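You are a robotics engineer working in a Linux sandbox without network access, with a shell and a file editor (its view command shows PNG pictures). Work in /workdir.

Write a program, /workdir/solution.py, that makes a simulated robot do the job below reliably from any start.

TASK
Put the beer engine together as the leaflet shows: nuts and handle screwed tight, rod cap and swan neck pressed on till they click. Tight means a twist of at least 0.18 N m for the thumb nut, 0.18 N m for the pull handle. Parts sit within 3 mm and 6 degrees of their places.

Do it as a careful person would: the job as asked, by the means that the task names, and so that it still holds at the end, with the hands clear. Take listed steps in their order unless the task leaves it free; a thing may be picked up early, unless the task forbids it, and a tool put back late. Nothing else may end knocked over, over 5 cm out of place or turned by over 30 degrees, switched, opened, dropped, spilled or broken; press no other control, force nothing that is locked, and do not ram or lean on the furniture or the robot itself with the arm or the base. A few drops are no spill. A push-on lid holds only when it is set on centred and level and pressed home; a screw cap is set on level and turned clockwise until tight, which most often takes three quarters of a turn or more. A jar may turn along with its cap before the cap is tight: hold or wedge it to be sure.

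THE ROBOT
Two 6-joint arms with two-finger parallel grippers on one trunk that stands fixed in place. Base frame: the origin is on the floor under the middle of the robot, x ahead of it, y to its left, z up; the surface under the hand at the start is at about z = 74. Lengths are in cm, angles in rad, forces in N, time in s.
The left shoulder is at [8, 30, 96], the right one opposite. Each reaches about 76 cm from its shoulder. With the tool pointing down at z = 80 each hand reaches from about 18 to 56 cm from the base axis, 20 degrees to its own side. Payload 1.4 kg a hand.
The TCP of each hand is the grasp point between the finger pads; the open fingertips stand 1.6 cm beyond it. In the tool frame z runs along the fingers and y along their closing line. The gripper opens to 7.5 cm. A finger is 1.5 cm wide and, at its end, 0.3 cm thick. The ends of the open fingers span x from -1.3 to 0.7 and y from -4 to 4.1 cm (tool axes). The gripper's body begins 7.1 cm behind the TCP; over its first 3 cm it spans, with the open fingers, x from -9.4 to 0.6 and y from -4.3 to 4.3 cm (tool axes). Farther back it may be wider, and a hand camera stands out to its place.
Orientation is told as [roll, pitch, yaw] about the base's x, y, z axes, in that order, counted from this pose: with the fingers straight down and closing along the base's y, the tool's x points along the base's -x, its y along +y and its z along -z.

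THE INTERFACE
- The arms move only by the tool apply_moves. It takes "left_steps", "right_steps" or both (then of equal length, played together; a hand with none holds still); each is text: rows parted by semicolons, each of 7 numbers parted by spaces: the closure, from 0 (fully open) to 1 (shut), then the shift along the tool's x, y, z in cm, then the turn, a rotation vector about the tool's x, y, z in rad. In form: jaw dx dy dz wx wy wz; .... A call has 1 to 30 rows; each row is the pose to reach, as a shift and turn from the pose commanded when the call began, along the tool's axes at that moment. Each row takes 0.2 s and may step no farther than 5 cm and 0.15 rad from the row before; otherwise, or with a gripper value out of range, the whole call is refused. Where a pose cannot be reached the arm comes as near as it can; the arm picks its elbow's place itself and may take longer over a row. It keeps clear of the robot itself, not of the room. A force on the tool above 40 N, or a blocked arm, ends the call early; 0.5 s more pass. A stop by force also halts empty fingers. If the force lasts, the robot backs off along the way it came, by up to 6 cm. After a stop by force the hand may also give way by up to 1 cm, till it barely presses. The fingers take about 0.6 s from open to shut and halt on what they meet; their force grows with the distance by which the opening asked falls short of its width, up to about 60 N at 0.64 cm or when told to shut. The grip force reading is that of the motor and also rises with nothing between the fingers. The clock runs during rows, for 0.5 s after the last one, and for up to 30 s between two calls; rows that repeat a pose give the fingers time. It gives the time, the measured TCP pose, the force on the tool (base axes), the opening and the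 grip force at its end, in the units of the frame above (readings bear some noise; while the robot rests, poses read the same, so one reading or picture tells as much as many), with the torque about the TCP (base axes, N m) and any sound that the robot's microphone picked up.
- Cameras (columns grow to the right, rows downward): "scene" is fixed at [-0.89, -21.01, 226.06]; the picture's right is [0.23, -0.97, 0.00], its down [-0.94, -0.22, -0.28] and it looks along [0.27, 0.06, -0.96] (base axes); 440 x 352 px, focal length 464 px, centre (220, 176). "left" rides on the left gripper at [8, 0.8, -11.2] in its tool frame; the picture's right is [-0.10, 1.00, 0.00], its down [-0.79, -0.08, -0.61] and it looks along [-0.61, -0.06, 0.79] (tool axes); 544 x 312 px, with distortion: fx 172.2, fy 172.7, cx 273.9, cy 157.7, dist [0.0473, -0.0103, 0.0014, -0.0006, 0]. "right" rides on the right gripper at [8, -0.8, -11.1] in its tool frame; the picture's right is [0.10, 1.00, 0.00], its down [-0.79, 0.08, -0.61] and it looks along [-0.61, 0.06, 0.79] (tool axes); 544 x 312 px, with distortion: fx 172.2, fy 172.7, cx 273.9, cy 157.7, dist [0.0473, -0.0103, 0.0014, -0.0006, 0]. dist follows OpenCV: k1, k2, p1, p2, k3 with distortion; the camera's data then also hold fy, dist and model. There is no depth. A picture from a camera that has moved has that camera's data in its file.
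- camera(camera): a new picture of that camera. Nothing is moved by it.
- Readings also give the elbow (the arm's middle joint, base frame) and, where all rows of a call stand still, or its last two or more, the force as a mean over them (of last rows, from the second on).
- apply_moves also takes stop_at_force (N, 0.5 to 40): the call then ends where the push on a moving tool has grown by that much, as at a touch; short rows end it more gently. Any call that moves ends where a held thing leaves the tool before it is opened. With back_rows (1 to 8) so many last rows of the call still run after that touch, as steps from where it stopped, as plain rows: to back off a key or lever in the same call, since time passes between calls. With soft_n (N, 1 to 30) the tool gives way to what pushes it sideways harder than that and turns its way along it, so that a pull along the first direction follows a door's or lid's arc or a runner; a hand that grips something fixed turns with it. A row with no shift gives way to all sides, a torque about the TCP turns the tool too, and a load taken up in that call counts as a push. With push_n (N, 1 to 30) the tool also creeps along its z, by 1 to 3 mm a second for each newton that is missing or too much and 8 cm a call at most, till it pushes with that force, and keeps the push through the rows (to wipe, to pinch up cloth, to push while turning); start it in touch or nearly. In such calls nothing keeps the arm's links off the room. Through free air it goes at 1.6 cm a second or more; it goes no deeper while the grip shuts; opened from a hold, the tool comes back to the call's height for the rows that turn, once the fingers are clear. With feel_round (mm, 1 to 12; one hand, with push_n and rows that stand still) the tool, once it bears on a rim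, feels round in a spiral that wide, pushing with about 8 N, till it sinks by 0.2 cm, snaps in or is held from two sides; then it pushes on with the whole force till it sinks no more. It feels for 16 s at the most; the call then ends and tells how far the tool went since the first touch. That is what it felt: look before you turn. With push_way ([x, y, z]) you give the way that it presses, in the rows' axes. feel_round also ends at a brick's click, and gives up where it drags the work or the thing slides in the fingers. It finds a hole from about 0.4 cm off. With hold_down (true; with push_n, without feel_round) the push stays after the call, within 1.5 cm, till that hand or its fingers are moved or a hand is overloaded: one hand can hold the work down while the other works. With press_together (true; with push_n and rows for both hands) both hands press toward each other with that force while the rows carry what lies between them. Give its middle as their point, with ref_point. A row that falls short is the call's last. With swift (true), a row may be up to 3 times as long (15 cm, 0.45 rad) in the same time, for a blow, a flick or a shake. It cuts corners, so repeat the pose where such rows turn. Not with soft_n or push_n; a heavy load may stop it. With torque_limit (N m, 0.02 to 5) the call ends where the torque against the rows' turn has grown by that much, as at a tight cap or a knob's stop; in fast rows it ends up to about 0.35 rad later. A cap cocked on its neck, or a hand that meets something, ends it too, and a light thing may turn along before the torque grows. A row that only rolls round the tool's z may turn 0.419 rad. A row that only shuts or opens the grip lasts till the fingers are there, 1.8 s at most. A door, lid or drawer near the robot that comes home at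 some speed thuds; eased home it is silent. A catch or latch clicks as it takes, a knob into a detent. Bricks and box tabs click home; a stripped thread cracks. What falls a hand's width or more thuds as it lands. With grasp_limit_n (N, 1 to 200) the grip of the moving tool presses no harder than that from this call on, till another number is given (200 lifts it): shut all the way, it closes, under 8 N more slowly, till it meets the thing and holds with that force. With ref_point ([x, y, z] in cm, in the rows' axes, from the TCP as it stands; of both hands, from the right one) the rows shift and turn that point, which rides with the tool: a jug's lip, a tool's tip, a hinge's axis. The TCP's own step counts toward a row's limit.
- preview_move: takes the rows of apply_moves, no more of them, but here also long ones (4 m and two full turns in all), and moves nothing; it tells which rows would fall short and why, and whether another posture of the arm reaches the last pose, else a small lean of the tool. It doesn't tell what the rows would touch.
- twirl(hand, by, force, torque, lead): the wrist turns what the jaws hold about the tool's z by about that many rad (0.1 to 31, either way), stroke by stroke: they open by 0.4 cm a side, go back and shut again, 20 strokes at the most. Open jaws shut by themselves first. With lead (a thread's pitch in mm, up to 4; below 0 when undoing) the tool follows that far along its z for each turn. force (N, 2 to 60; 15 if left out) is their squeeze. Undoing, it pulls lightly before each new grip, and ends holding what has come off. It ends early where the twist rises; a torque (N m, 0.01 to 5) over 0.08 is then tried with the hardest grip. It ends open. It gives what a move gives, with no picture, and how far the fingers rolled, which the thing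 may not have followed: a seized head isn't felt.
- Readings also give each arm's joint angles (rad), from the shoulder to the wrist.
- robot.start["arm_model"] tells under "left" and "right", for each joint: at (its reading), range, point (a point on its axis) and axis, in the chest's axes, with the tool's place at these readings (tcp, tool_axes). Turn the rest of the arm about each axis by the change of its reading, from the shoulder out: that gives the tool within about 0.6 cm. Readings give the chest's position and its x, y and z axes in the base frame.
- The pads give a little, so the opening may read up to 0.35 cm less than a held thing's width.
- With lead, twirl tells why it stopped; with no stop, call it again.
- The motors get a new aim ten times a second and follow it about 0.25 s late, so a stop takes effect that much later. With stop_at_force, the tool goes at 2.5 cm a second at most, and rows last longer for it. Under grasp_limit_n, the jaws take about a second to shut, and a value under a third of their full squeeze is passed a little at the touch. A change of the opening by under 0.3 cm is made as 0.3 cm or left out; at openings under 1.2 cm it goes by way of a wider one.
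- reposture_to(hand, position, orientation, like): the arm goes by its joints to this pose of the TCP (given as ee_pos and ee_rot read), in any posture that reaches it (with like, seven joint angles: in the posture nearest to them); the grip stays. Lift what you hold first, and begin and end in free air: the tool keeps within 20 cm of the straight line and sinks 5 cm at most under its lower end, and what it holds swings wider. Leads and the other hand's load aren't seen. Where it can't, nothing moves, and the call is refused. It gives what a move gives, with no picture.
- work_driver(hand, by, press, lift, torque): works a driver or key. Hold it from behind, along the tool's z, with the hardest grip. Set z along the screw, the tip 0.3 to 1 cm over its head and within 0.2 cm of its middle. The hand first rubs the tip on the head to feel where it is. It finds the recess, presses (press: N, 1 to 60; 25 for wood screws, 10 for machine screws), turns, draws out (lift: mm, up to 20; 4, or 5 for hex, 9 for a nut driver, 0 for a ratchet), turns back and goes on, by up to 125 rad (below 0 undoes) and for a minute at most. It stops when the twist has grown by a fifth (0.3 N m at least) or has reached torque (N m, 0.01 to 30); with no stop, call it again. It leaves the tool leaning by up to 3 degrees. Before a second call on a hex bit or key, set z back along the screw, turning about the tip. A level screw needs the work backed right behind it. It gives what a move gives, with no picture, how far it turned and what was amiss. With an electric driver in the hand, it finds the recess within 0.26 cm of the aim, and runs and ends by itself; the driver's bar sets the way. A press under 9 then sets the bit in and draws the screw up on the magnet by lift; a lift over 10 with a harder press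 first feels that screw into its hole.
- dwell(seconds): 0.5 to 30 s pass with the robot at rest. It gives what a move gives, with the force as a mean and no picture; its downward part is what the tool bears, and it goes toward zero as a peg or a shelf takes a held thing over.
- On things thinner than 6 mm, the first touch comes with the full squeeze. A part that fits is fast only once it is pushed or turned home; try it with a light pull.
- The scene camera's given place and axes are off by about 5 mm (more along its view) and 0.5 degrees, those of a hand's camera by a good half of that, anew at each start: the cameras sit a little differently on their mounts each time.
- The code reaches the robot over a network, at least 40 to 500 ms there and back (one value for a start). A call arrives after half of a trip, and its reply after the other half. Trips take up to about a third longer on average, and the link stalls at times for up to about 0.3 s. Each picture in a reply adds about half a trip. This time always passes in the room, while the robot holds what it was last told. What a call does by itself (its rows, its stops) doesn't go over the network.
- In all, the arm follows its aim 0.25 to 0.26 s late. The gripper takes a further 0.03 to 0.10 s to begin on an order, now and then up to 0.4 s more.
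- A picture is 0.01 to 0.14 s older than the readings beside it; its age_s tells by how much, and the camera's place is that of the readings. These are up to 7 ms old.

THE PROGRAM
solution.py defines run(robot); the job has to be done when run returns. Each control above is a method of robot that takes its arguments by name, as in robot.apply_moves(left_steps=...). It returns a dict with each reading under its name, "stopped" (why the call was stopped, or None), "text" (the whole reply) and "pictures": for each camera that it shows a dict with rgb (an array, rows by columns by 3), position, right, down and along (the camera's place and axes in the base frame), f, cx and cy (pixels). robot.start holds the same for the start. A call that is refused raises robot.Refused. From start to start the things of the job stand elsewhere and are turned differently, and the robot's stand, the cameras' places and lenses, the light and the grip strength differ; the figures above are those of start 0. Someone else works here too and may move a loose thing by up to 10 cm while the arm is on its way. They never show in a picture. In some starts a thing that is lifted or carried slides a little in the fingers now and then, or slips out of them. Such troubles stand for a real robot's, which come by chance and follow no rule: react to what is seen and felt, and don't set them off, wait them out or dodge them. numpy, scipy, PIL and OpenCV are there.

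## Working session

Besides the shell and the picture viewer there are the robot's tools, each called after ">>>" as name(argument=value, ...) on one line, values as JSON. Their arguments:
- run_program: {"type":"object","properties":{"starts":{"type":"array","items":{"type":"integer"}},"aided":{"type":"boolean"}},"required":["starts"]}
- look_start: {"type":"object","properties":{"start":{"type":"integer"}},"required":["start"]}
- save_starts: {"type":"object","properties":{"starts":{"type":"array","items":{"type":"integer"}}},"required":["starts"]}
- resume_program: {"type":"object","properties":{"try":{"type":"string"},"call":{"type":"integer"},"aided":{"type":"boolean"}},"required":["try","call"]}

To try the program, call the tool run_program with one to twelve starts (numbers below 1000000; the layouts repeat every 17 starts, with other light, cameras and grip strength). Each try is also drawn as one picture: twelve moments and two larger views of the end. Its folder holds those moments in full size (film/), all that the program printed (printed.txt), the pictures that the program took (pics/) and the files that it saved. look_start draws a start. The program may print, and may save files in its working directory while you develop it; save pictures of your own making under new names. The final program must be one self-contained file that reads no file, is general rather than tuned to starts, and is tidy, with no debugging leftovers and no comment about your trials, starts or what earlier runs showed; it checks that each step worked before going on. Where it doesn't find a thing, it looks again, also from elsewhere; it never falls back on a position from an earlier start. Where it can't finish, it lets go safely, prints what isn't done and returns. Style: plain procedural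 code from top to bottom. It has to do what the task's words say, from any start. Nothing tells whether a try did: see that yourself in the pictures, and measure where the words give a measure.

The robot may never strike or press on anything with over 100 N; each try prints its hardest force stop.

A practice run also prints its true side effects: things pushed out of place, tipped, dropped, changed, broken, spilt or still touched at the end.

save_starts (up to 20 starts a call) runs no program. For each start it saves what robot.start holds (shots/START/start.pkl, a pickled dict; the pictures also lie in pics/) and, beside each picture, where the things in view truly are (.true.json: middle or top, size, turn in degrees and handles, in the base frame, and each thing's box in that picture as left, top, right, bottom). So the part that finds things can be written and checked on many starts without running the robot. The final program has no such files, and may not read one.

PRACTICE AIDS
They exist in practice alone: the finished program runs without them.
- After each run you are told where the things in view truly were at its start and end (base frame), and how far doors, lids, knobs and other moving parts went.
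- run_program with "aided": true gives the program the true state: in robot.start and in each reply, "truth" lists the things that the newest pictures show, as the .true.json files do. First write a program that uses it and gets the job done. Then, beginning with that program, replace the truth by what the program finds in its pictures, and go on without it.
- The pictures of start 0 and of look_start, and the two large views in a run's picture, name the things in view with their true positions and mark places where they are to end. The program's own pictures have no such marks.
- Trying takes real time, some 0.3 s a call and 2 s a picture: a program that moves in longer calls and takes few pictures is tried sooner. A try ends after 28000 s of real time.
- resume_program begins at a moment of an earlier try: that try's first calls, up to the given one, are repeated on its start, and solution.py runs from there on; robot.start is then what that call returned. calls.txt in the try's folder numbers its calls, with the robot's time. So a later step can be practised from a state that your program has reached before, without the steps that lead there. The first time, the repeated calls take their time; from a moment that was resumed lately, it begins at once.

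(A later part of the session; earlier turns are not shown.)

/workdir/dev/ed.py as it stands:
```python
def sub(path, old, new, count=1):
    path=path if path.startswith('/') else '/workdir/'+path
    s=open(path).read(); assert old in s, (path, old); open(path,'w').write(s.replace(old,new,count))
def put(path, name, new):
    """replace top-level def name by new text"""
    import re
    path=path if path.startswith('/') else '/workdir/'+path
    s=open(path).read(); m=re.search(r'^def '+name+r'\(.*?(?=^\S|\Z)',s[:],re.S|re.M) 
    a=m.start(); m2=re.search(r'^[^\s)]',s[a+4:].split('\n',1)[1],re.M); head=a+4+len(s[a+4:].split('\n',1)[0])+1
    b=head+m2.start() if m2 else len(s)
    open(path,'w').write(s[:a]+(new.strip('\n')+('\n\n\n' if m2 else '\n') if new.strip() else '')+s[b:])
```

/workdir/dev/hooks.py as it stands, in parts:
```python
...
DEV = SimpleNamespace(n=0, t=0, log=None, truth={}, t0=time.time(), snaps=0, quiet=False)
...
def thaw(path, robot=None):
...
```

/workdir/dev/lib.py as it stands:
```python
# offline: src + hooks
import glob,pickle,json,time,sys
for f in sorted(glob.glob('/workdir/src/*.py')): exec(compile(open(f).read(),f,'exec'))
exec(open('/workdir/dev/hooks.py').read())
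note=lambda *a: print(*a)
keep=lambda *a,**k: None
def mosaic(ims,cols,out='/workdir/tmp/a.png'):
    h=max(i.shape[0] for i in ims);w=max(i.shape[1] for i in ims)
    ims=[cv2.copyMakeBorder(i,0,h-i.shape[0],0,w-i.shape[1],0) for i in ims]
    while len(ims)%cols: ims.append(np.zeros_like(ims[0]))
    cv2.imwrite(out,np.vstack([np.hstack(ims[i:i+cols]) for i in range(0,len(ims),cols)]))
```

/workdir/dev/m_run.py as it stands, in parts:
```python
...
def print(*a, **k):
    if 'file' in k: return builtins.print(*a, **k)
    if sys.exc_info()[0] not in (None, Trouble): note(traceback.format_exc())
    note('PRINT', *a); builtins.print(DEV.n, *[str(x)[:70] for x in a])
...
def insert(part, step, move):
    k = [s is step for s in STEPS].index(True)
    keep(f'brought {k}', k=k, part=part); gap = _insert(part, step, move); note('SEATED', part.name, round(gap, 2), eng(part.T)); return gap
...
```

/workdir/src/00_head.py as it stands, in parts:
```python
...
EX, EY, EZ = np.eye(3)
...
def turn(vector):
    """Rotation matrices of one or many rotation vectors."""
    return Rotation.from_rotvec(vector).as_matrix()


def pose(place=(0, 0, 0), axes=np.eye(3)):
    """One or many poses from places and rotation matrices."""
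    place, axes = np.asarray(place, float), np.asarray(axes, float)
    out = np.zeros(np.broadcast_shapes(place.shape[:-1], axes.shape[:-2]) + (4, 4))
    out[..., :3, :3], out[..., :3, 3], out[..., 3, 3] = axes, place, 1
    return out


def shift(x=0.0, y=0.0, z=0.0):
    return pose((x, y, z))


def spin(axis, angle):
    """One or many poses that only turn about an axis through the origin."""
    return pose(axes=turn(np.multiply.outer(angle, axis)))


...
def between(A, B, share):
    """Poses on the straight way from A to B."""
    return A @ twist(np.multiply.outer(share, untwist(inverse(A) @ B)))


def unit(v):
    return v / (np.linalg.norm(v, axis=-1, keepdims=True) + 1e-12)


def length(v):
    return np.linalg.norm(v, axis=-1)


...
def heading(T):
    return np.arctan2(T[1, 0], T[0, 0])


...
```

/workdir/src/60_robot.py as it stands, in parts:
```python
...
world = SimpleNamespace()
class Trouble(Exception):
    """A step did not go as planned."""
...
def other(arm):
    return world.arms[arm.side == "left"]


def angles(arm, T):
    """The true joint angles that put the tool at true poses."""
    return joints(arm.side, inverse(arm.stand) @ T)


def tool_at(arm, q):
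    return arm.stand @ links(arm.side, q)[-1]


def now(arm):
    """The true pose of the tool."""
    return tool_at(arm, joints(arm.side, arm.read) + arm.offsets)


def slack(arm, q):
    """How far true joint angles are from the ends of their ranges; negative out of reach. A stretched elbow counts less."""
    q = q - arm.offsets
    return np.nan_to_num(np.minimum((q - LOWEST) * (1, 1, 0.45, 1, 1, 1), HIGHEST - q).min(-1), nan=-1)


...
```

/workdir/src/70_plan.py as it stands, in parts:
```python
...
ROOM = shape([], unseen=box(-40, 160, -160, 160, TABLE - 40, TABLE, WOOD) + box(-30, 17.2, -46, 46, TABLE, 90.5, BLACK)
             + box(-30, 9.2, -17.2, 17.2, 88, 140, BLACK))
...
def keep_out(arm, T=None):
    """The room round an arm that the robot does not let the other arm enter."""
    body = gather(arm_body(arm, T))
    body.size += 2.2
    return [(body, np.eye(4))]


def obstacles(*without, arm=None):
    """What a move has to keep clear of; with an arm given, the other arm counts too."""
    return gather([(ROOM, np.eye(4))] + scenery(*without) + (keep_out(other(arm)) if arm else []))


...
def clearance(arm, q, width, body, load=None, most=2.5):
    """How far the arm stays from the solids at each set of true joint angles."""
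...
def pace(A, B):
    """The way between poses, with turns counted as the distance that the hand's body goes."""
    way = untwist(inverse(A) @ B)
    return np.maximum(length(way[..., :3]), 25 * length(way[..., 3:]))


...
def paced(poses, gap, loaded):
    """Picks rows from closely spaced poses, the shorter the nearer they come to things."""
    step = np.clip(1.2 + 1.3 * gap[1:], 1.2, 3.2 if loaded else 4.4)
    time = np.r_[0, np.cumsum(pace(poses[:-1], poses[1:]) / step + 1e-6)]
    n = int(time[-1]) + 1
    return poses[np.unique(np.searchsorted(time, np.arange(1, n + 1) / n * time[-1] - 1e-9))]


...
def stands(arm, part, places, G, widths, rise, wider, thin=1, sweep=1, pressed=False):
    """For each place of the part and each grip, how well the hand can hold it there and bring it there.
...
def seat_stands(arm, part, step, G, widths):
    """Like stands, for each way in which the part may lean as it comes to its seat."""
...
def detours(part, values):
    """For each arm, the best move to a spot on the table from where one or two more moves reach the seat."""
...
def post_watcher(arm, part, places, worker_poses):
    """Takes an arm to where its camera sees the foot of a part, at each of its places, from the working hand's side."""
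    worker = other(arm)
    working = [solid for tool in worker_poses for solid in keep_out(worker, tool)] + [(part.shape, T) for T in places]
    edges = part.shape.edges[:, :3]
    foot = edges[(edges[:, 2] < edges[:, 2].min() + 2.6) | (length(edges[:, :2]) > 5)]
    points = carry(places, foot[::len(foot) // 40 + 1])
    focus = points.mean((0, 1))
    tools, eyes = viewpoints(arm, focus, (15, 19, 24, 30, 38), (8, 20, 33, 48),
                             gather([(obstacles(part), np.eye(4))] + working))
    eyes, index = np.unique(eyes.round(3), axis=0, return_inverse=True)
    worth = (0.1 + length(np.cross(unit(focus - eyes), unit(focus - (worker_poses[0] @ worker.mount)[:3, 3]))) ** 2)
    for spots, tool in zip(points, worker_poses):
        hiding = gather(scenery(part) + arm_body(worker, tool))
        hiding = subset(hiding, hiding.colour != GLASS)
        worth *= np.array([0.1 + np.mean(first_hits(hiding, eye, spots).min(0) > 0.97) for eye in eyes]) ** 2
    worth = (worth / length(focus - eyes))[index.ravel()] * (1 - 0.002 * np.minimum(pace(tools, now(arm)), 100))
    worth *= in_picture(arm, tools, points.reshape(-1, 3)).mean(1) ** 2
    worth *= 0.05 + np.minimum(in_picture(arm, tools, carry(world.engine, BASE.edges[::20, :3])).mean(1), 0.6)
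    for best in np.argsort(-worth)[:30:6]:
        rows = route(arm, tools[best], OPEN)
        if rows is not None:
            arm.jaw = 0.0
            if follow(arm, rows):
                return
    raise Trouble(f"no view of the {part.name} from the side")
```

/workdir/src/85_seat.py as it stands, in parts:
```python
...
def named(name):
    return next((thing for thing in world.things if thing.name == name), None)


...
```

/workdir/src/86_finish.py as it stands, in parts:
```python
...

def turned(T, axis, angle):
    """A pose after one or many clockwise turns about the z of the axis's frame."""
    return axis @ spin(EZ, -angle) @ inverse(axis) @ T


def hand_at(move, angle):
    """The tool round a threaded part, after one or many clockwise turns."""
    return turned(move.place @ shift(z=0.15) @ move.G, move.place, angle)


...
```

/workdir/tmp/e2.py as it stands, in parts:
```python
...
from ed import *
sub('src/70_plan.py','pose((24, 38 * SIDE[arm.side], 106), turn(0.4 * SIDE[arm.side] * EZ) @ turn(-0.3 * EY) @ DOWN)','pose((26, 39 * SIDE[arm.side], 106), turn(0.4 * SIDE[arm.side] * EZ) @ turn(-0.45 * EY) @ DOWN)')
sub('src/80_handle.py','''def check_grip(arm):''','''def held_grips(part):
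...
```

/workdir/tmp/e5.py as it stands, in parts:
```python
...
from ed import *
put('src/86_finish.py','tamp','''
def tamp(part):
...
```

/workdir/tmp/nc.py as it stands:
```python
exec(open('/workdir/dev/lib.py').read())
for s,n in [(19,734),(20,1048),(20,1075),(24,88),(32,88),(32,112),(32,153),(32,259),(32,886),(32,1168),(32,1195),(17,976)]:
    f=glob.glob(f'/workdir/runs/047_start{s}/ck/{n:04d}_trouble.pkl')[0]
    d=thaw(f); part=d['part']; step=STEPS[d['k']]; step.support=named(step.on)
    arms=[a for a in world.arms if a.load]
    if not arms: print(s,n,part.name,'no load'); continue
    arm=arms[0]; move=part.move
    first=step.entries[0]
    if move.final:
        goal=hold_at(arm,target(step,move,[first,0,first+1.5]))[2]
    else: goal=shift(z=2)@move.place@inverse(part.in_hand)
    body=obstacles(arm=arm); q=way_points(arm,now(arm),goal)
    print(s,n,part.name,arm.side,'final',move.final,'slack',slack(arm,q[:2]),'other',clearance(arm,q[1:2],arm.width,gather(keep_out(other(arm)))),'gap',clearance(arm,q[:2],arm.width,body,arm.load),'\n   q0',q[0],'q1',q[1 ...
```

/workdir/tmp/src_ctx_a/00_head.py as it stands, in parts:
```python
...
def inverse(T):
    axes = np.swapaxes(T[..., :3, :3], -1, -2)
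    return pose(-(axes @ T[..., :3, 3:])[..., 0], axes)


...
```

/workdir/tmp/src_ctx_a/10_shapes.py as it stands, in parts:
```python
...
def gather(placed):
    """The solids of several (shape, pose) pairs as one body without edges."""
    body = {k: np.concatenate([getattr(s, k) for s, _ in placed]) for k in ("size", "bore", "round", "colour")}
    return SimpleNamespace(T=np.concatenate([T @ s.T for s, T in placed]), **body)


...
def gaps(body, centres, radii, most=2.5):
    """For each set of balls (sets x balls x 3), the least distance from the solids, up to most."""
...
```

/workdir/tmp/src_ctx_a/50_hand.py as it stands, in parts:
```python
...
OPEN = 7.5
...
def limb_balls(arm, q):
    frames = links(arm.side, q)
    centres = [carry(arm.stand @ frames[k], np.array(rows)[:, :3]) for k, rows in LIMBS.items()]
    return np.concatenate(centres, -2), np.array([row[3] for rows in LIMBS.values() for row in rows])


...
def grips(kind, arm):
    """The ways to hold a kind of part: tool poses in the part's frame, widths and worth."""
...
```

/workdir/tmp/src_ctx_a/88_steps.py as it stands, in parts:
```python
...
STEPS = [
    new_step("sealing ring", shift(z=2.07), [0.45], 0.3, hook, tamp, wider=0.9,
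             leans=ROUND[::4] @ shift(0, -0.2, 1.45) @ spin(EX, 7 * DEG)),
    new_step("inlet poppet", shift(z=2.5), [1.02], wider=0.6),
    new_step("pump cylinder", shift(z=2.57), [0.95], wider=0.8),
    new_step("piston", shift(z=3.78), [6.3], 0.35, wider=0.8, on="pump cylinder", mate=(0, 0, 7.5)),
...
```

```bash
cd /workdir && python3 - <<'E'
import sys; sys.path.insert(0,'dev')
from ed import *
put('src/70_plan.py','way_points','''
def way_points(arm, start, goal, extra):
    """Joint angles of the start, the goal, and poses that a way between them might pass, the extra ones near both ends."""
    poses, chance = [start, goal], np.random.default_rng(extra)
    for end in (start, goal):
        inward = unit((arm.home[:3, 3] - (20, 0, 0) - end[:3, 3]) * (1, 1, 0))
        poses += [pose(up * EZ + back * inward) @ end for up in (0, 4, 9, 16, 24) for back in (0, 6, 14) if up + back]
        poses += [end @ shift(z=-back) for back in (3, 7, 13)]
        poses += [pose(far * unit(chance.normal(0.6 * EZ + 0.4 * inward, 0.6))) @ end @ pose(axes=turn(chance.normal(0, far / 100, 3)))
                  for far in np.geomspace(2, 16, extra)]
    ends = angles(arm, np.array([start, goal]))
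    for middle in [*between(start, goal, chance.uniform(0, 1, 30)), *tool_at(arm, np.linspace(*ends, 15))]:
        place = middle[:3, 3] + chance.uniform((-18, -12, 2), (2, 12, 28))
        poses.append(pose(place, turn(chance.normal(0, 0.2, 3)) @ middle[:3, :3]))
    return angles(arm, np.array(poses + [arm.home]))
''')
put('src/70_plan.py','route','''
def route(arm, goal, width, efforts=3):
    """Tool poses, one for each row, along a way to the goal that keeps as clear as it can; None if there is none."""
    q = angles(arm, goal[None])
    if slack(arm, q)[0] >= 0 and clearance(arm, q, width, gather(keep_out(other(arm))))[0] >= 1:
        for extra, least, caution in ((0, 1, 0.2), (30, 1, 0.06), (70, 0.5, 0.05))[:efforts]:
            rows = clear_way(arm, way_points(arm, now(arm), goal, extra), width, least, caution)
            if rows is not None:
                return rows


def clear_way(arm, q, width, least, caution):
    """The shortest clear way through the way points, as rows; None if none is found.

    The least gap is kept if the start and the goal allow, and it grows by the caution for each centimetre away from them.
    """
    body, q = obstacles(arm=arm), np.vstack([q[:2], q[2:][slack(arm, q[2:]) > 0.02]])
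    gap, ends = clearance(arm, q, width, body, arm.load), tool_at(arm, q[:2])

    def needed(T):
        away = [np.maximum(pace(T, end) - 3, 0) for end in ends]
        return np.min([np.minimum(min(gap[k], least) - 0.15 + caution * away[k], 2) for k in (0, 1)], 0)

    q = q[gap >= needed(tool_at(arm, q))]
    poses = tool_at(arm, q)
    far = pace(np.repeat(poses, len(q), 0), np.tile(poses, (len(q), 1, 1))).reshape(len(q), -1)
    cost, legs = far + 6, {}
    while len(legs) < 900:
        total, before = dijkstra(cost, indices=1, return_predecessors=True)
        if np.isinf(total[0]):
            break
        chain = [0]
        while chain[-1] != 1:
            chain.append(before[chain[-1]])
        for i, j in sorted(zip(chain, chain[1:]), key=lambda leg: min(leg) != np.argmin(gap[:2])):
            if (i, j) not in legs:
                passed = np.linspace(q[i], q[j], int(far[i, j] / 0.9) + 3)
                legs[i, j] = tool_at(arm, passed), clearance(arm, passed, width, body, arm.load)
                if np.any(legs[i, j][1] < needed(legs[i, j][0])):
                    cost[i, j] = cost[j, i] = np.inf
                    break
        else:
            return np.concatenate([paced(*legs[leg], arm.load) for leg in zip(chain, chain[1:])])
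''')
sub('src/70_plan.py',"        rows = route(arm, tools[best], OPEN)\n","        rows = route(arm, tools[best], OPEN, 2)\n")
E
grep -n "route(" src/*.py; sed -i 's/way_points(arm,now(arm),goal)/way_points(arm,now(arm),goal,0)/; s/^    print(s,n,part.name,arm.side.*/    t0=time.time(); r=route(arm,goal,arm.width); print(s,n,part.name,slack(arm,q[:2]),None if r is None else (len(r),clearance(arm,angles(arm,r),arm.width,body,arm.load)[-8:]),round(time.time()-t0,1))/' tmp/nc.py; OMP_NUM_THREADS=1 python3 tmp/nc.py
```

```text
src/70_plan.py:79:def route(arm, goal, width, efforts=3):
src/70_plan.py:142:        rows = route(arm, goal, arm.width if width is None else max(width, arm.width))
src/70_plan.py:156:    rows = route(arm, goal, arm.width)
src/70_plan.py:352:        rows = route(arm, tools[best], OPEN, 2)
src/78_survey.py:18:        rows = route(arm, tool, OPEN)
19 734 drip catcher [0.67 0.32] (29, array([2.04, 1.66, 1.45, 1.27, 1.22, 1.25, 1.34, 1.4 ], dtype=float32)) 1.6
20 1048 pump clip [ 0.47 -0.03] None 0.0
20 1075 pump clip [ 0.55 -0.08] None 0.0
24 88 sealing ring [0.72 0.07] (17, array([2.36, 1.41, 1.34, 2.29, 2.17, 1.38, 0.94, 0.81], dtype=float32)) 2.4
32 88 sealing ring [0.16 0.16] (21, array([2.5 , 2.47, 1.52, 0.97, 0.82, 1.11, 0.81, 0.82], dtype=float32)) 1.1
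32 112 sealing ring [0.61 0.05] (14, array([1.96, 1.05, 1.1 , 1.17, 1.15, 1.03, 1.01, 0.81], dtype=float32)) 1.8
32 153 sealing ring [0.78 0.1 ] (15, array([2.5 , 2.5 , 2.5 , 2.5 , 2.5 , 1.14, 0.74, 0.81], dtype=float32)) 0.1
32 259 inlet poppet [ 0.07 -0.08] None 0.0
32 886 gland bush no load
32 1168 drip catcher [0.69 0.14] (21, array([2.5 , 2.5 , 2.39, 1.61, 1.71, 2.03, 1.82, 1.37], dtype=float32)) 1.0
32 1195 drip catcher [0.62 0.13] (15, array([2.5 , 2.5 , 2.5 , 2.5 , 2.13, 2.05, 1.83, 1.39], dtype=float32)) 0.8
17 976 pivot pin no load
```

```bash
cd /workdir && python3 dev/lg.py 47:20 1022 1131 | grep -v "^[0-9]* sight"; python3 dev/lg.py 47:31 1915 1935 | head -20; grep -h "FOUND pump clip" runs/047_start31/log.txt; cat dev/feas.py
```

```text
== 047_start20
1022 CHECK swan neck [-4.73 .19 10.73] z[.9 -1.6] yaw-1.1 sc [.42 .31] e-t [.38 .79 .03] tt 0 z [84.8, 101.3]
1022 STEP 13 pump clip (479, 206)
1022 PLAN pump clip right score .21 final False width .34 tilt 0 az -0 G [2. -3.02 5.4]
1032 load .44 [193] e-t [.12 .43 -.08] tt 1 z [76.2, 84.7]
1037 PLAN pump clip left score .41 final True width .34 tilt 70 az -86 G [-2.33 -3.02 6.35]
1048 load .47 [130] e-t [.25 .76 .11] tt 1 z [76.0, 84.6]
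1048 PRINT pump clip: no clear way for the left arm
1049 load .47 [130] e-t [.27 1.06 .79] tt 1 z [76.0, 84.6]
1049 PRINT pump clip: no clear way for the left arm
1050 load .48 [130] e-t [.27 1.05 .78] tt 1 z [76.0, 84.6]
1063 rank 3 pump clip [38.7 -.9 78.2] tilt 0 yaw -101 merit .43 sure True err [-.1 .5 -.] tt 0 yaw -100.0 [.43 .42 .42 .25 .24 .22 .17]
1063  own [-.05 -. .06] .48 .029
1063  own [.18 -.07 .11] .47 .039
1063  own [-.01 .01 -.03] .52 .034
1063 PLAN pump clip right score .26 final True width .34 tilt 70 az 86 G [2.33 -3.02 6.35]
1075 load .51 [135] e-t [-.01 .57 .02] tt 1 z [76.3, 84.7]
1075 PRINT pump clip: no clear way for the right arm
1076 load .51 [135] e-t [.07 .57 .15] tt 1 z [76.3, 84.7]
1076 PRINT pump clip: no clear way for the right arm
1077 load .52 [136] e-t [.07 .59 .15] tt 1 z [76.3, 84.7]
1091 rank 3 pump clip [39. 24.1 78.1] tilt 0 yaw -61 merit .40 sure True err [. .7 -.1] tt 0 yaw -60.0 [.4 .4 .39 .17 .17 .15 .15]
1091  own [.05 .02 -.02] .4 .039
1091  own [.13 .08 .01] .34 .037
1091  own [.05 .03 -.01] .45 .033
1091 PLAN pump clip left score .20 final True width 6.86 tilt 60 az -0 G [-. -2.75 4.39]
1101 load .39 [123] e-t [.22 .7 .02] tt 0 z [76.2, 84.7]
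1104 load .44 [123] e-t [.68 .81 .11] tt 1 z [93.7, 102.3]
1106 INHAND pump clip [.11 -.05 .] [-.6 1.4 -.4]
1106 m [8.91 -.41 19.76] z[.4 1.9] yaw0.5 sc [.38 .46 .36 .46 .53 .38] e-t [.41 .56 -.02] tt 1 z [93.7, 102.3] | sup [8.52 .04 13.56] z[.2 -.1] yaw-.1
1109 m [8.52 -.06 18.47] z[.6 .8] yaw0.2 sc [.41 .44 .41 .46 .36 .38] e-t [.37 .53 -.02] tt 1 z [92.4, 100.9] | sup [8.5 .06 13.56] z[.3 -.1] yaw-.1
1112 m [8.48 -. 17.77] z[.1 -.1] yaw-.3 sc [.41 .42 .38 .46 .38 .36] e-t [.36 .51 -.03] tt 0 z [91.7, 100.2] | sup [8.5 .07 13.57] z[.4 -.1] yaw0.0
1115 m [8.49 .01 17.58] z[. .4] yaw0.1 sc [.43 .41 .38 .47 .32 .35] e-t [.32 .5 -.02] tt 0 z [91.6, 100.0] | sup [8.51 .07 13.58] z[.5 -.1] yaw-.0
1120 m [8.49 .05 15.97] z[-. 1.4] yaw1.0 sc [.44 .41 .36 .46 .32 .4] e-t [.42 .6 -.01] tt 0 z [90.0, 98.4] | sup [8.49 .06 13.6] z[.4 -.1] yaw0.0
1126 m [8.51 .17 16.06] z[-.1 -1.2] yaw0.7 sc [.4 .42 .4 .47 .29 .35] e-t [.36 .59 .04] tt 2 z [89.9, 98.5] | sup [8.49 .1 13.58] z[.5 -.1] yaw0.3
1126 SEATED pump clip .15 [8.51 .17 16.06] z[-.1 -1.2] yaw0.7
1131 CHECK pump clip [8.5 .04 16.02] z[.2 -.8] yaw0.7 sc [.43 .24] e-t [.55 .58 -.1] tt 6 z [89.9, 98.7]
1131 STEP 14 pull handle (479, 224)
1131 PLAN pull handle right score 1.08 final True width 3.64 tilt 80 az 50 G [-.72 . 13.32]
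== 047_start31
1915 CHECK swan neck [-4.76 .11 10.77] z[.3 -.7] yaw0.6 sc [.49 .31] e-t [.12 .81 .04] tt 0 z [84.8, 101.3]
1915 STEP 13 pump clip (471, 301)
1915 PRINT pump clip: no grip brings the pump clip to its place
[57 128s 617r] FOUND pump clip [ 75.3 -33.2  78.1] tilt 0 yaw -41 merit 0.24 sure True err [-0.1  0.5 -0.1] true tilt 0 yaw -42.0
# feas.py layouts(comma|all) steps(comma|all)
exec(open('/workdir/dev/lib.py').read())
note=lambda *a: None
def setup(L):
    s=pickle.load(open(f'/workdir/shots/{L}/start.pkl','rb'))
    world.arms=[new_arm(side,s) for side in ('left','right')]
    world.engine=pose((*BOSS[L],74))@spin(EZ,-90*DEG)
    tr={}
    for c in ('scene','left','right'):
        d=json.load(open(f'/workdir/shots/{L}/pics/000_{c}.true.json')); d=d['things'] if isinstance(d,dict) else d
        for t in d: tr[t['name'],tuple(t['centre'])]=t
    world.things=things_of(list(tr.values()))
def brief(m):
    T=inverse(world.engine)@m.place@m.G
    return f"{m.arm.side[0]}{m.score:.2f}t{np.degrees(np.arccos(np.clip(-T[2,2],-1,1))):.0f}"+(f"a{np.degrees(np.arctan2(-T[0,2],T[1,2])):.0f}w{m.width}" if VERB else '')
if __name__=='__main__':
  Ls=range(17) if sys.argv[1]=='all' else map(int,sys.argv[1].split(',')); Ks=range(15) if sys.argv[2]=='all' else list(map(int,sys.argv[2].split(','))); VERB=len(Ks)<6
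  for L in Ls:
    setup(L); out=[]; t0=time.time()
    for k,step in enumerate(STEPS):
        part=[t for t in world.things if t.name==step.name and not t.placed][0]
        if k in Ks:
            txt=[]
            try:
                for n in range(4):
                    m=plan_move(part,step); txt.append(brief(m))
                    if m.final: break
                    part.T=m.place; part.lift=2.5*EZ
            except Trouble: txt.append('NONE')
            out.append(f'{k}:'+'>'.join(txt))
        part.placed=True; part.T=world.engine@step.seat
    print(L,' '.join(out),f'{time.time()-t0:.0f}s',flush=True)
  import resource; print('rss',resource.getrusage(0).ru_maxrss//1000)
```

```bash
cd /workdir && cat > tmp/d1.py <<'E'
exec(open('/workdir/dev/lib.py').read())
d=thaw(glob.glob('/workdir/runs/047_start31/ck/*before_13.pkl')[0]); part=named('pump clip'); step=STEPS[13]
for t in world.things:
    if not t.placed: print(t.name,t.T[:3,3],round(np.degrees(heading(t.T))))
for arm in world.arms:
    G, widths, worth = grips(part.kind, arm)
    take = [c[0] for c in stands(arm, part, part.T[None], G, widths, part.lift, 1.4)]
    tools=part.T@G; q=angles(arm,tools); sl=slack(arm,q)
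    print(arm.side,len(G),'reach',(sl>0.02).sum(),'take',(take[0]>0).sum(),take[0].max())
    for i in np.flatnonzero(sl>0.0):
        print('  ',widths[i],G[i][:3,3],G[i][:3,2],'sl',sl[i].round(2),'gap',clearance(arm,q[i:i+1],min(widths[i]+1.4,7.5),obstacles(part)),'take',take[0][i].round(2),'worth',worth[i].round(2))
E
OMP_NUM_THREADS=1 python3 tmp/d1.py | cut -c1-150 | head -60
```

```text
parts block [65.64 46.3  74.  ] -78
peg board [ 55.34 -21.25  74.  ] -90
pull handle [ 57.32 -28.76  76.15] -90
leaflet [77.98 39.21 74.  ] -89
tin [ 92.43 -41.83  74.  ] 53
pump clip [ 75.92 -32.58  73.91] -41
left 1045 reach 0 take 0 0.0
right 1045 reach 47 take 0 0.0
   0.34 [-0.72 -3.02  7.01] [ 0.91  0.   -0.42] sl 0.08 gap [-1.61] take 0.0 worth 1.0
   0.34 [-1.08 -3.02  7.3 ] [ 0.91  0.   -0.42] sl 0.1 gap [-1.26] take 0.0 worth 1.0
   0.34 [-0.73 -3.02  6.95] [ 0.94  0.   -0.34] sl 0.16 gap [-1.64] take 0.0 worth 1.0
   0.34 [-1.11 -3.02  7.2 ] [ 0.94  0.   -0.34] sl 0.18 gap [-1.5] take 0.0 worth 1.0
   0.34 [-0.72 -3.02  6.82] [ 0.98  0.   -0.17] sl 0.23 gap [-1.12] take 0.0 worth 1.0
   0.34 [-1.15 -3.02  7.  ] [ 0.98  0.   -0.17] sl 0.25 gap [-0.86] take 0.0 worth 1.0
   0.34 [-0.7  -3.02  6.7 ] [ 1.  0. -0.] sl 0.23 gap [-3.08] take 0.0 worth 1.0
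   0.34 [-1.15 -3.02  6.8 ] [ 1.  0. -0.] sl 0.25 gap [-2.98] take 0.0 worth 1.0
   0.34 [-0.65 -3.02  6.58] [0.98 0.   0.17] sl 0.15 gap [-5.15] take 0.0 worth 1.0
   0.34 [-1.12 -3.02  6.6 ] [0.98 0.   0.17] sl 0.17 gap [-5.13] take 0.0 worth 1.0
   0.34 [-2.31 -3.02  6.48] [ 0.87  0.   -0.5 ] sl 0.07 gap [-0.62] take 0.0 worth 1.0
   0.34 [-2.65 -3.02  6.79] [ 0.87  0.   -0.5 ] sl 0.09 gap [-0.32] take 0.0 worth 1.0
   0.34 [-2.32 -3.02  6.41] [ 0.91  0.   -0.42] sl 0.16 gap [-1.04] take 0.0 worth 1.0
   0.34 [-2.68 -3.02  6.7 ] [ 0.91  0.   -0.42] sl 0.18 gap [-0.78] take 0.0 worth 1.0
   0.34 [-2.33 -3.02  6.35] [ 0.94  0.   -0.34] sl 0.22 gap [-0.99] take 0.0 worth 1.0
   0.34 [-2.71 -3.02  6.6 ] [ 0.94  0.   -0.34] sl 0.23 gap [-0.77] take 0.0 worth 1.0
   0.34 [-2.32 -3.02  6.22] [ 0.98  0.   -0.17] sl 0.28 gap [-1.35] take 0.0 worth 1.0
   0.34 [-2.75 -3.02  6.4 ] [ 0.98  0.   -0.17] sl 0.29 gap [-1.49] take 0.0 worth 1.0
   0.34 [-2.3  -3.02  6.1 ] [ 1.  0. -0.] sl 0.27 gap [-3.68] take 0.0 worth 1.0
   0.34 [-2.75 -3.02  6.2 ] [ 1.  0. -0.] sl 0.29 gap [-3.58] take 0.0 worth 1.0
   0.34 [-2.25 -3.02  5.98] [0.98 0.   0.17] sl 0.2 gap [-5.75] take 0.0 worth 1.0
   0.34 [-2.72 -3.02  6.  ] [0.98 0.   0.17] sl 0.21 gap [-5.73] take 0.0 worth 1.0
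   0.34 [ 0.87 -3.02  6.35] [ 0.94  0.   -0.34] sl 0.06 gap [-2.84] take 0.0 worth 1.0
   0.34 [ 0.49 -3.02  6.6 ] [ 0.94  0.   -0.34] sl 0.09 gap [-2.51] take 0.0 worth 1.0
   0.34 [ 0.88 -3.02  6.22] [ 0.98  0.   -0.17] sl 0.16 gap [-2.15] take 0.0 worth 1.0
   0.34 [ 0.45 -3.02  6.4 ] [ 0.98  0.   -0.17] sl 0.18 gap [-1.79] take 0.0 worth 1.0
   0.34 [ 0.9  -3.02  6.1 ] [ 1.  0. -0.] sl 0.16 gap [-3.68] take 0.0 worth 1.0
   0.34 [ 0.45 -3.02  6.2 ] [ 1.  0. -0.] sl 0.18 gap [-3.58] take 0.0 worth 1.0
   0.34 [ 0.95 -3.02  5.98] [0.98 0.   0.17] sl 0.05 gap [-5.75] take 0.0 worth 1.0
   0.34 [ 0.48 -3.02  6.  ] [0.98 0.   0.17] sl 0.08 gap [-5.73] take 0.0 worth 1.0
   0.34 [-2.91 -3.02  4.88] [ 0.87  0.   -0.5 ] sl 0.11 gap [-1.09] take 0.0 worth 1.0
   0.34 [-3.25 -3.02  5.19] [ 0.87  0.   -0.5 ] sl 0.13 gap [-0.84] take 0.0 worth 1.0
   0.34 [-2.92 -3.02  4.81] [ 0.91  0.   -0.42] sl 0.18 gap [-1.14] take 0.0 worth 1.0
   0.34 [-3.28 -3.02  5.1 ] [ 0.91  0.   -0.42] sl 0.2 gap [-0.91] take 0.0 worth 1.0
   0.34 [-2.93 -3.02  4.75] [ 0.94  0.   -0.34] sl 0.23 gap [-2.26] take 0.0 worth 1.0
   0.34 [-3.31 -3.02  5.  ] [ 0.94  0.   -0.34] sl 0.25 gap [-2.19] take 0.0 worth 1.0
   0.34 [-2.92 -3.02  4.62] [ 0.98  0.   -0.17] sl 0.28 gap [-2.95] take 0.0 worth 1.0
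   0.34 [-3.35 -3.02  4.8 ] [ 0.98  0.   -0.17] sl 0.3 gap [-2.77] take 0.0 worth 1.0
   0.34 [-2.9  -3.02  4.5 ] [ 1.  0. -0.] sl 0.27 gap [-5.28] take 0.0 worth 1.0
   0.34 [-3.35 -3.02  4.6 ] [ 1.  0. -0.] sl 0.28 gap [-5.18] take 0.0 worth 1.0
   0.34 [-2.85 -3.02  4.38] [0.98 0.   0.17] sl 0.19 gap [-7.35] take 0.0 worth 1.0
   0.34 [-3.32 -3.02  4.4 ] [0.98 0.   0.17] sl 0.2 gap [-7.33] take 0.0 worth 1.0
   0.34 [ 1.09 -3.02  5.  ] [ 0.94  0.   -0.34] sl 0.03 gap [-3.45] take 0.0 worth 1.0
   0.34 [ 1.48 -3.02  4.62] [ 0.98  0.   -0.17] sl 0.11 gap [-2.95] take 0.0 worth 1.0
   0.34 [ 1.05 -3.02  4.8 ] [ 0.98  0.   -0.17] sl 0.14 gap [-2.77] take 0.0 worth 1.0
   0.34 [ 1.5  -3.02  4.5 ] [ 1.  0. -0.] sl 0.1 gap [-5.28] take 0.0 worth 1.0
   0.34 [ 1.05 -3.02  4.6 ] [ 1.  0. -0.] sl 0.13 gap [-5.18] take 0.0 worth 1.0
```

View /workdir/shots/14/pics/000_scene.png

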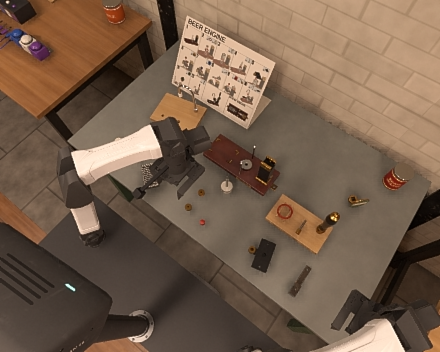

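```bash
cd /workdir && cat > tmp/d1.py <<'E'
exec(open('/workdir/dev/lib.py').read())
d=thaw(glob.glob('/workdir/runs/047_start31/ck/*before_13.pkl')[0]); part=named('pump clip'); step=STEPS[13]
arm=world.arms[1]
G, widths, worth = grips(part.kind, arm)
tools=part.T@G; q=angles(arm,tools); sl=slack(arm,q)
for i in np.flatnonzero(sl>0.05):
    g=clearance(arm,q[i:i+1],1.74,obstacles(part))
    if g[0]>-1.1:
        cs,rs=limb_balls(arm,q[i:i+1]); h=named('pull handle'); hb=gather([(h.shape,h.T)])
        gl=gaps(hb,cs[0][:,None],0,20)-rs
        print(widths[i],G[i][:3,3],G[i][:3,2],g,{t.name:clearance(arm,q[i:i+1],1.74,gather([(t.shape,t.T)]))[0].round(1) for t in world.things if t.name in('pull handle','peg board')},'room',clearance(arm,q[i:i+1],1.74,gather([(ROOM,np.eye(4))])),gl.argmin(),cs[0][gl.argmin()])
print(DEV.truth['pull handle'],DEV.truth['pump clip'])
E
OMP_NUM_THREADS=1 python3 tmp/d1.py | cut -c1-400 | head -60
```

```text
0.34 [-1.15 -3.02  7.  ] [ 0.98  0.   -0.17] [-0.86] {'peg board': np.float32(-0.3), 'pull handle': np.float32(-0.9)} room [-0.57] 10 [ 57.13 -24.21  89.26]
0.34 [-2.31 -3.02  6.48] [ 0.87  0.   -0.5 ] [-0.62] {'peg board': np.float32(1.8), 'pull handle': np.float32(-0.6)} room [2.5] 9 [ 57.38 -25.68  97.26]
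0.34 [-2.65 -3.02  6.79] [ 0.87  0.   -0.5 ] [-0.32] {'peg board': np.float32(2.1), 'pull handle': np.float32(-0.3)} room [2.5] 10 [ 59.43 -25.29  95.65]
0.34 [-2.32 -3.02  6.41] [ 0.91  0.   -0.42] [-1.04] {'peg board': np.float32(0.5), 'pull handle': np.float32(-1.0)} room [2.46] 10 [ 58.67 -24.89  93.82]
0.34 [-2.68 -3.02  6.7 ] [ 0.91  0.   -0.42] [-0.78] {'peg board': np.float32(0.7), 'pull handle': np.float32(-0.8)} room [2.5] 10 [ 58.4  -24.67  94.11]
0.34 [-2.33 -3.02  6.35] [ 0.94  0.   -0.34] [-0.99] {'peg board': np.float32(-0.8), 'pull handle': np.float32(-1.0)} room [1.16] 10 [ 57.75 -24.35  92.18]
0.34 [-2.71 -3.02  6.6 ] [ 0.94  0.   -0.34] [-0.77] {'peg board': np.float32(-0.6), 'pull handle': np.float32(-0.8)} room [1.41] 10 [ 57.46 -24.11  92.44]
0.34 [-2.91 -3.02  4.88] [ 0.87  0.   -0.5 ] [-1.09] {'peg board': np.float32(0.2), 'pull handle': np.float32(-1.1)} room [2.18] 9 [ 56.95 -25.32  95.68]
0.34 [-3.25 -3.02  5.19] [ 0.87  0.   -0.5 ] [-0.84] {'peg board': np.float32(0.5), 'pull handle': np.float32(-0.8)} room [2.49] 10 [ 59.   -24.92  94.06]
0.34 [-3.28 -3.02  5.1 ] [ 0.91  0.   -0.42] [-0.91] {'peg board': np.float32(-0.9), 'pull handle': np.float32(-0.9)} room [1.14] 10 [ 57.96 -24.3   92.53]
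[{'name': 'pull handle', 'centre': [57.0, -29.0, 85.5], 'size': [3.7, 3.7, 19.0], 'yaw': -90.0, 'tilt': 0, 'foot_top_z': [76.0, 95.0]}] [{'name': 'pump clip', 'centre': [75.4, -33.7, 78.2], 'size': [7.0, 4.7, 8.4], 'yaw': -42.0, 'tilt': 0, 'foot_top_z': [74.0, 82.4]}]
```

```bash
cd /workdir && python3 - <<'E'
import sys; sys.path.insert(0,'dev')
from ed import *
put('src/70_plan.py','plan_move','''
def best_move(part, step, swivel):
    """The next move of a part toward its seat: straight there, or to a spot where it can be gripped anew.

    The hand comes to the part askew by the swivel, and the part turns into line as the jaws shut.
    """
    options, values = [], {}
    for arm in world.arms:
        G, widths, worth = grips(part.kind, arm)
        for failed in part.failures:
            worth = worth * (1 - 0.6 * (failed.arm is arm) * np.exp(-(pace(G, failed.G) / 6) ** 2))
        askew = inverse(part.T) @ turned(part.T @ G, pose((part.T @ G @ shift(z=0.7))[:, :3, 3]), swivel)
        take = [column[0] for column in stands(arm, part, part.T[None], askew, widths, part.lift, 1.4)]
        outward = pose(1.5 * unit((part.T - arm.home)[:3, 3] + 24 * EX) * (1, 1, 0))
        take[0] *= np.where(slack(arm, angles(arm, outward @ pose(part.lift) @ take[1])) > 0, 1, 0.4) * (1 - 3 * abs(swivel))
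        score, tools, backs = seat_stands(arm, part, step, G, widths)
        values[arm.side] = take, (score * worth).max(0), worth
        score = score * worth * take[0]
        best = np.unravel_index(score.argmax(), score.shape)
        options.append((score[best], arm, best[1], tools[best], backs[best], True))
    ideal = max(seated.max() for _, seated, _ in values.values())
    if max(option[0] for option in options) < 0.35 * ideal:
        options += detours(part, values)
    score, arm, grip, tool, back, final = max(options, key=lambda option: option[0])
    take, (G, widths, _) = values[arm.side][0], grips(part.kind, arm)
    return SimpleNamespace(arm=arm, width=widths[grip], take=take[1][grip], approach=take[2][grip], easy=take[0][grip] > 0.5,
                           place=tool @ inverse(G[grip]), G=G[grip], back=back, final=final, score=score)


def plan_move(part, step):
    """The best next move of a part. One that is hard to get at and lies loose may be taken askew."""
    moves = [best_move(part, step, 0)]
    if not moves[0].easy and len(part.kind.spins) <= 2 and length(part.lift) < 2.6:
        moves += [best_move(part, step, swivel) for swivel in (-0.18, 0.18)]
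    move = max(moves, key=lambda move: move.score)
    if move.score <= 0:
        raise Trouble(f"no grip brings the {part.name} to its place")
    return move
''')
s=open('src/86_finish.py').read()
a=s.index('def turned('); b=s.index('def hand_at(')
t=s[a:b]; open('src/86_finish.py','w').write(s[:a]+s[b:])
print(t)
E
cat src/00_head.py; grep -n "move.grip\|\.grip\b" src/*.py dev/hooks.py
```

```text
def turned(T, axis, angle):
    """A pose after one or many clockwise turns about the z of the axis's frame."""
    return axis @ spin(EZ, -angle) @ inverse(axis) @ T



"""Assembles the beer engine of the leaflet with two arms and their hand cameras.

Lengths are in cm, poses are 4 x 4 matrices, and "the engine frame" has its origin on the
table under the boss, x toward the post and y away from the name plate.
"""
import re
from contextlib import suppress
from types import SimpleNamespace

import cv2
import numpy as np
from numpy.linalg import inv as inverse
from scipy.sparse.csgraph import dijkstra
from scipy.spatial.transform import Rotation

TABLE = 74.0
DEG = np.pi / 180
EX, EY, EZ = np.eye(3)


# ---------------------------------------------------------------- poses

def turn(vector):
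    """Rotation matrices of one or many rotation vectors."""
    return Rotation.from_rotvec(vector).as_matrix()


def pose(place=(0, 0, 0), axes=np.eye(3)):
    """One or many poses from places and rotation matrices."""
    place, axes = np.asarray(place, float), np.asarray(axes, float)
    out = np.zeros(np.broadcast_shapes(place.shape[:-1], axes.shape[:-2]) + (4, 4))
    out[..., :3, :3], out[..., :3, 3], out[..., 3, 3] = axes, place, 1
    return out


def shift(x=0.0, y=0.0, z=0.0):
    return pose((x, y, z))


def spin(axis, angle):
    """One or many poses that only turn about an axis through the origin."""
    return pose(axes=turn(np.multiply.outer(angle, axis)))


def carry(T, points):
    """Points (n x 3) taken through one or many poses."""
    return np.asarray(points) @ np.swapaxes(T[..., :3, :3], -1, -2) + T[..., None, :3, 3]


def twist(step):
    """The pose of a shift and a rotation vector, given as six numbers."""
    step = np.asarray(step, float)
    return pose(step[..., :3], turn(step[..., 3:]))


def untwist(T):
    return np.concatenate([T[..., :3, 3], Rotation.from_matrix(T[..., :3, :3]).as_rotvec()], -1)


def between(A, B, share):
    """Poses on the straight way from A to B."""
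    return A @ twist(np.multiply.outer(share, untwist(inverse(A) @ B)))


def unit(v):
    return v / (np.linalg.norm(v, axis=-1, keepdims=True) + 1e-12)


def length(v):
    return np.linalg.norm(v, axis=-1)


def upright_to(direction):
    """The shortest rotation that takes z to the direction."""
    axis = np.cross(EZ, unit(direction))
    angle = np.arctan2(length(axis), unit(direction)[2])
    return turn(angle * (unit(axis) if length(axis) > 1e-9 else EX))


def heading(T):
    return np.arctan2(T[1, 0], T[0, 0])


def wrap(angle):
    return (angle + np.pi) % (2 * np.pi) - np.pi
```

```bash
cd /workdir && python3 - <<'E'
import sys; sys.path.insert(0,'dev')
from ed import *
sub('src/00_head.py','def unit(v):','''def turned(T, axis, angle):
    """A pose after one or many clockwise turns about the z of the axis's frame."""
    return axis @ spin(EZ, -angle) @ inverse(axis) @ T


def unit(v):''')
E
cat > tmp/d1.py <<'E'
exec(open('/workdir/dev/lib.py').read())
for s in (31,20):
    d=thaw(glob.glob(f'/workdir/runs/047_start{s}/ck/*before_13.pkl')[0]); part=named('pump clip'); step=STEPS[13]
    for k in range(3):
        m=plan_move(part,step)
        if m.final: break
        part.T=m.place
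E
OMP_NUM_THREADS=1 python3 tmp/d1.py; python3 dev/lg.py 47:19 787 830 | head -30;  python3 dev/lg.py 47:29 1022 1200 | head -50
```

```text
== 047_start19
787 CHECK drip catcher [-11.28 .01 1.98] z[.7 -.8] yaw-.1 sc [.77 .29] e-t [.2 -.13 -.25] tt 0 z [76.2, 78.2]
787 STEP 12 swan neck (372, 182)
787 PLAN swan neck left score 1.06 final True width .88 tilt 55 az 60 G [.6 -.34 6.24]
789 sight .41 [193] stand [.15 -.4 .06] e-t [.35 -.04 -.1] tt 3 z [74.2, 91.1]
791 sight .36 [116] stand [.17 -.41 .05] e-t [.34 -.04 -.1] tt 3 z [74.2, 91.1]
793 sight .46 [78] stand [.17 -.38 .03] e-t [.34 -.05 -.1] tt 3 z [74.2, 91.1]
797 load .33 [80] e-t [.43 -.11 .02] tt 3 z [78.1, 95.1]
799 PRINT swan neck: no view of the swan neck from the side
800 load .39 [79] e-t [.25 .17 -.13] tt 3 z [87.6, 104.4]
801 PRINT swan neck: no view of the swan neck from the side
801 PRINT swan neck: the swan neck cannot be put down
801 PRINT swan neck: the swan neck cannot be put down
801 PRINT swan neck: the swan neck cannot be put down
801 PRINT swan neck: the swan neck cannot be put down
801 PRINT swan neck: the swan neck cannot be put down
801 PRINT swan neck: the swan neck cannot be put down
801 PRINT swan neck: the swan neck cannot be put down
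801 PRINT STOP the swan neck could not be fitted
801 PRINT clearing the hands: the swan neck cannot be put down
== 047_start29
1022 CHECK drip catcher [-11.16 -.01 2.16] z[-. .5] yaw0.7 sc [.66 .48] e-t [-.01 -.17 -.06] tt 0 z [76.2, 78.2]
1022 STEP 12 swan neck (378, 223)
1022 PLAN swan neck left score 1.06 final True width .88 tilt 60 az 30 G [.35 -.61 6.18]
1024 sight .39 [224] stand [-.23 -.22 .09] e-t [-.03 .05 -.1] tt 3 z [74.2, 91.1]
1026 sight .47 [162] stand [-.2 -.23 .06] e-t [-.04 .06 -.1] tt 3 z [74.2, 91.1]
1028 sight .34 [131] stand [-.21 -.22 .06] e-t [-.04 .06 -.1] tt 3 z [74.2, 91.1]
1033 load .19 [132] e-t [.6 .1 1.44] tt 23 z [76.4, 93.3]
1037 load .27 [163] e-t [1.08 .47 .24] tt 22 z [86.2, 103.0]
1039 INHAND swan neck [.99 .2 .73] [-. 8.3 -3.]
1039 m [-3.62 -1.13 13.02] z[-6.9 5.4] yaw4.9 sc [.44 .3 .54 .35 .22 .45] e-t [.57 .26 .21] tt 22 z [86.2, 103.0] | sup [-. .03 9.78] z[-.1 .] yaw-.1
1042 m [-4.87 . 12.46] z[.7 .2] yaw0.7 sc [.5 .29 .47 .35 .11 .45] e-t [.59 .25 .35] tt 14 z [86.1, 102.7] | sup [-.01 .05 9.79] z[-.1 -.1] yaw-.2
1045 m [-4.84 .14 12.71] z[1.1 -.8] yaw-.6 sc [.46 .32 .46 .35 .18 .47] e-t [.76 .16 .31] tt 14 z [86.4, 103.0] | sup [-.01 .06 9.78] z[-.2 -.1] yaw-.2
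1048 m [-4.46 -.01 12.68] z[.1 -.1] yaw-.3 sc [.44 .32 .46 .35 .18 .48] e-t [.7 .22 .34] tt 15 z [86.3, 102.9] | sup [-.01 .06 9.78] z[-.2 -.1] yaw-.2
1052 m [-4.55 .03 11.17] z[.4 -.8] yaw1.8 sc [.49 .3 .51 .36 .18 .45] e-t [.52 .16 .44] tt 16 z [84.7, 101.3] | sup [-.01 .06 9.79] z[-.2 -.1] yaw-.2
1060 m [-4.53 .2 10.87] z[-.3 .1] yaw-.3 sc [.49 .29 .49 .34 .25 .44] e-t [.54 .15 .3] tt 17 z [84.5, 101.2] | sup [-.03 .06 9.79] z[-.2 -.1] yaw-.1
1060 SEATED swan neck .11 [-4.53 .2 10.87] z[-.3 .1] yaw-.3
1070 PRINT swan neck: the swan neck does not click
1072 load .22 [152] e-t [.27 -.07 .22] tt 24 z [85.1, 101.5]
1075 load .24 [177] e-t [.45 .07 .09] tt 21 z [87.3, 103.7]
1077 INHAND swan neck [1.44 .23 .88] [-2.5 12.9 -3.7]
1077 m [-4.62 -1.04 13.28] z[-2. 6.9] yaw-1.6 sc [.47 .27 .41 .35 .18 .48] e-t [.55 .19 -.16] tt 21 z [87.3, 103.7] | sup [-.04 .07 9.78] z[-.3 -.1] yaw-.2
1080 m [-4.75 -.14 12.61] z[.1 .4] yaw0.5 sc [.47 .33 .49 .36 .17 .47] e-t [.49 .22 -.14] tt 15 z [86.6, 103.3] | sup [-.04 .07 9.78] z[-.3 -.] yaw-.3
1083 m [-4.64 .11 12.8] z[.5 -.7] yaw0.1 sc [.48 .32 .51 .36 .18 .48] e-t [.41 .14 -.02] tt 14 z [86.7, 103.4] | sup [-.04 .07 9.78] z[-.2 .] yaw-.2
1088 m [-4.58 -.11 11.34] z[.5 .6] yaw-.2 sc [.45 .3 .47 .36 .24 .41] e-t [.49 .09 .02] tt 15 z [85.3, 101.9] | sup [-.05 .07 9.79] z[-.3 -.1] yaw0.0
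1095 m [-4.16 -.96 10.88] z[-3.3 8.6] yaw6.3 sc [.45 .34 .51 .36 .33 .5] e-t [.43 .29 -.01] tt 14 z [84.6, 101.3] | sup [-.06 .06 9.78] z[-.1 -.1] yaw0.1
1095 SEATED swan neck .12 [-4.16 -.96 10.88] z[-3.3 8.6] yaw6.3
1105 PRINT swan neck: the swan neck does not click
1106 PRINT swan neck: the swan neck cannot be put down
1106 PRINT swan neck: the swan neck cannot be put down
1106 PRINT swan neck: the swan neck cannot be put down
1106 PRINT swan neck: the swan neck cannot be put down
1106 PRINT swan neck: the swan neck cannot be put down
1106 PRINT swan neck: the swan neck cannot be put down
1106 PRINT swan neck: the swan neck cannot be put down
1106 PRINT STOP the swan neck could not be fitted
1106 PRINT clearing the hands: the swan neck cannot be put downTraceback (most recent call last):
  File "/workdir/tmp/d1.py", line 5, in <module>
    m=plan_move(part,step)
  File "<string>", line 138, in g
  File "/workdir/src/70_plan.py", line 283, in plan_move
    raise Trouble(f"no grip brings the {part.name} to its place")
Trouble: no grip brings the pump clip to its place
```

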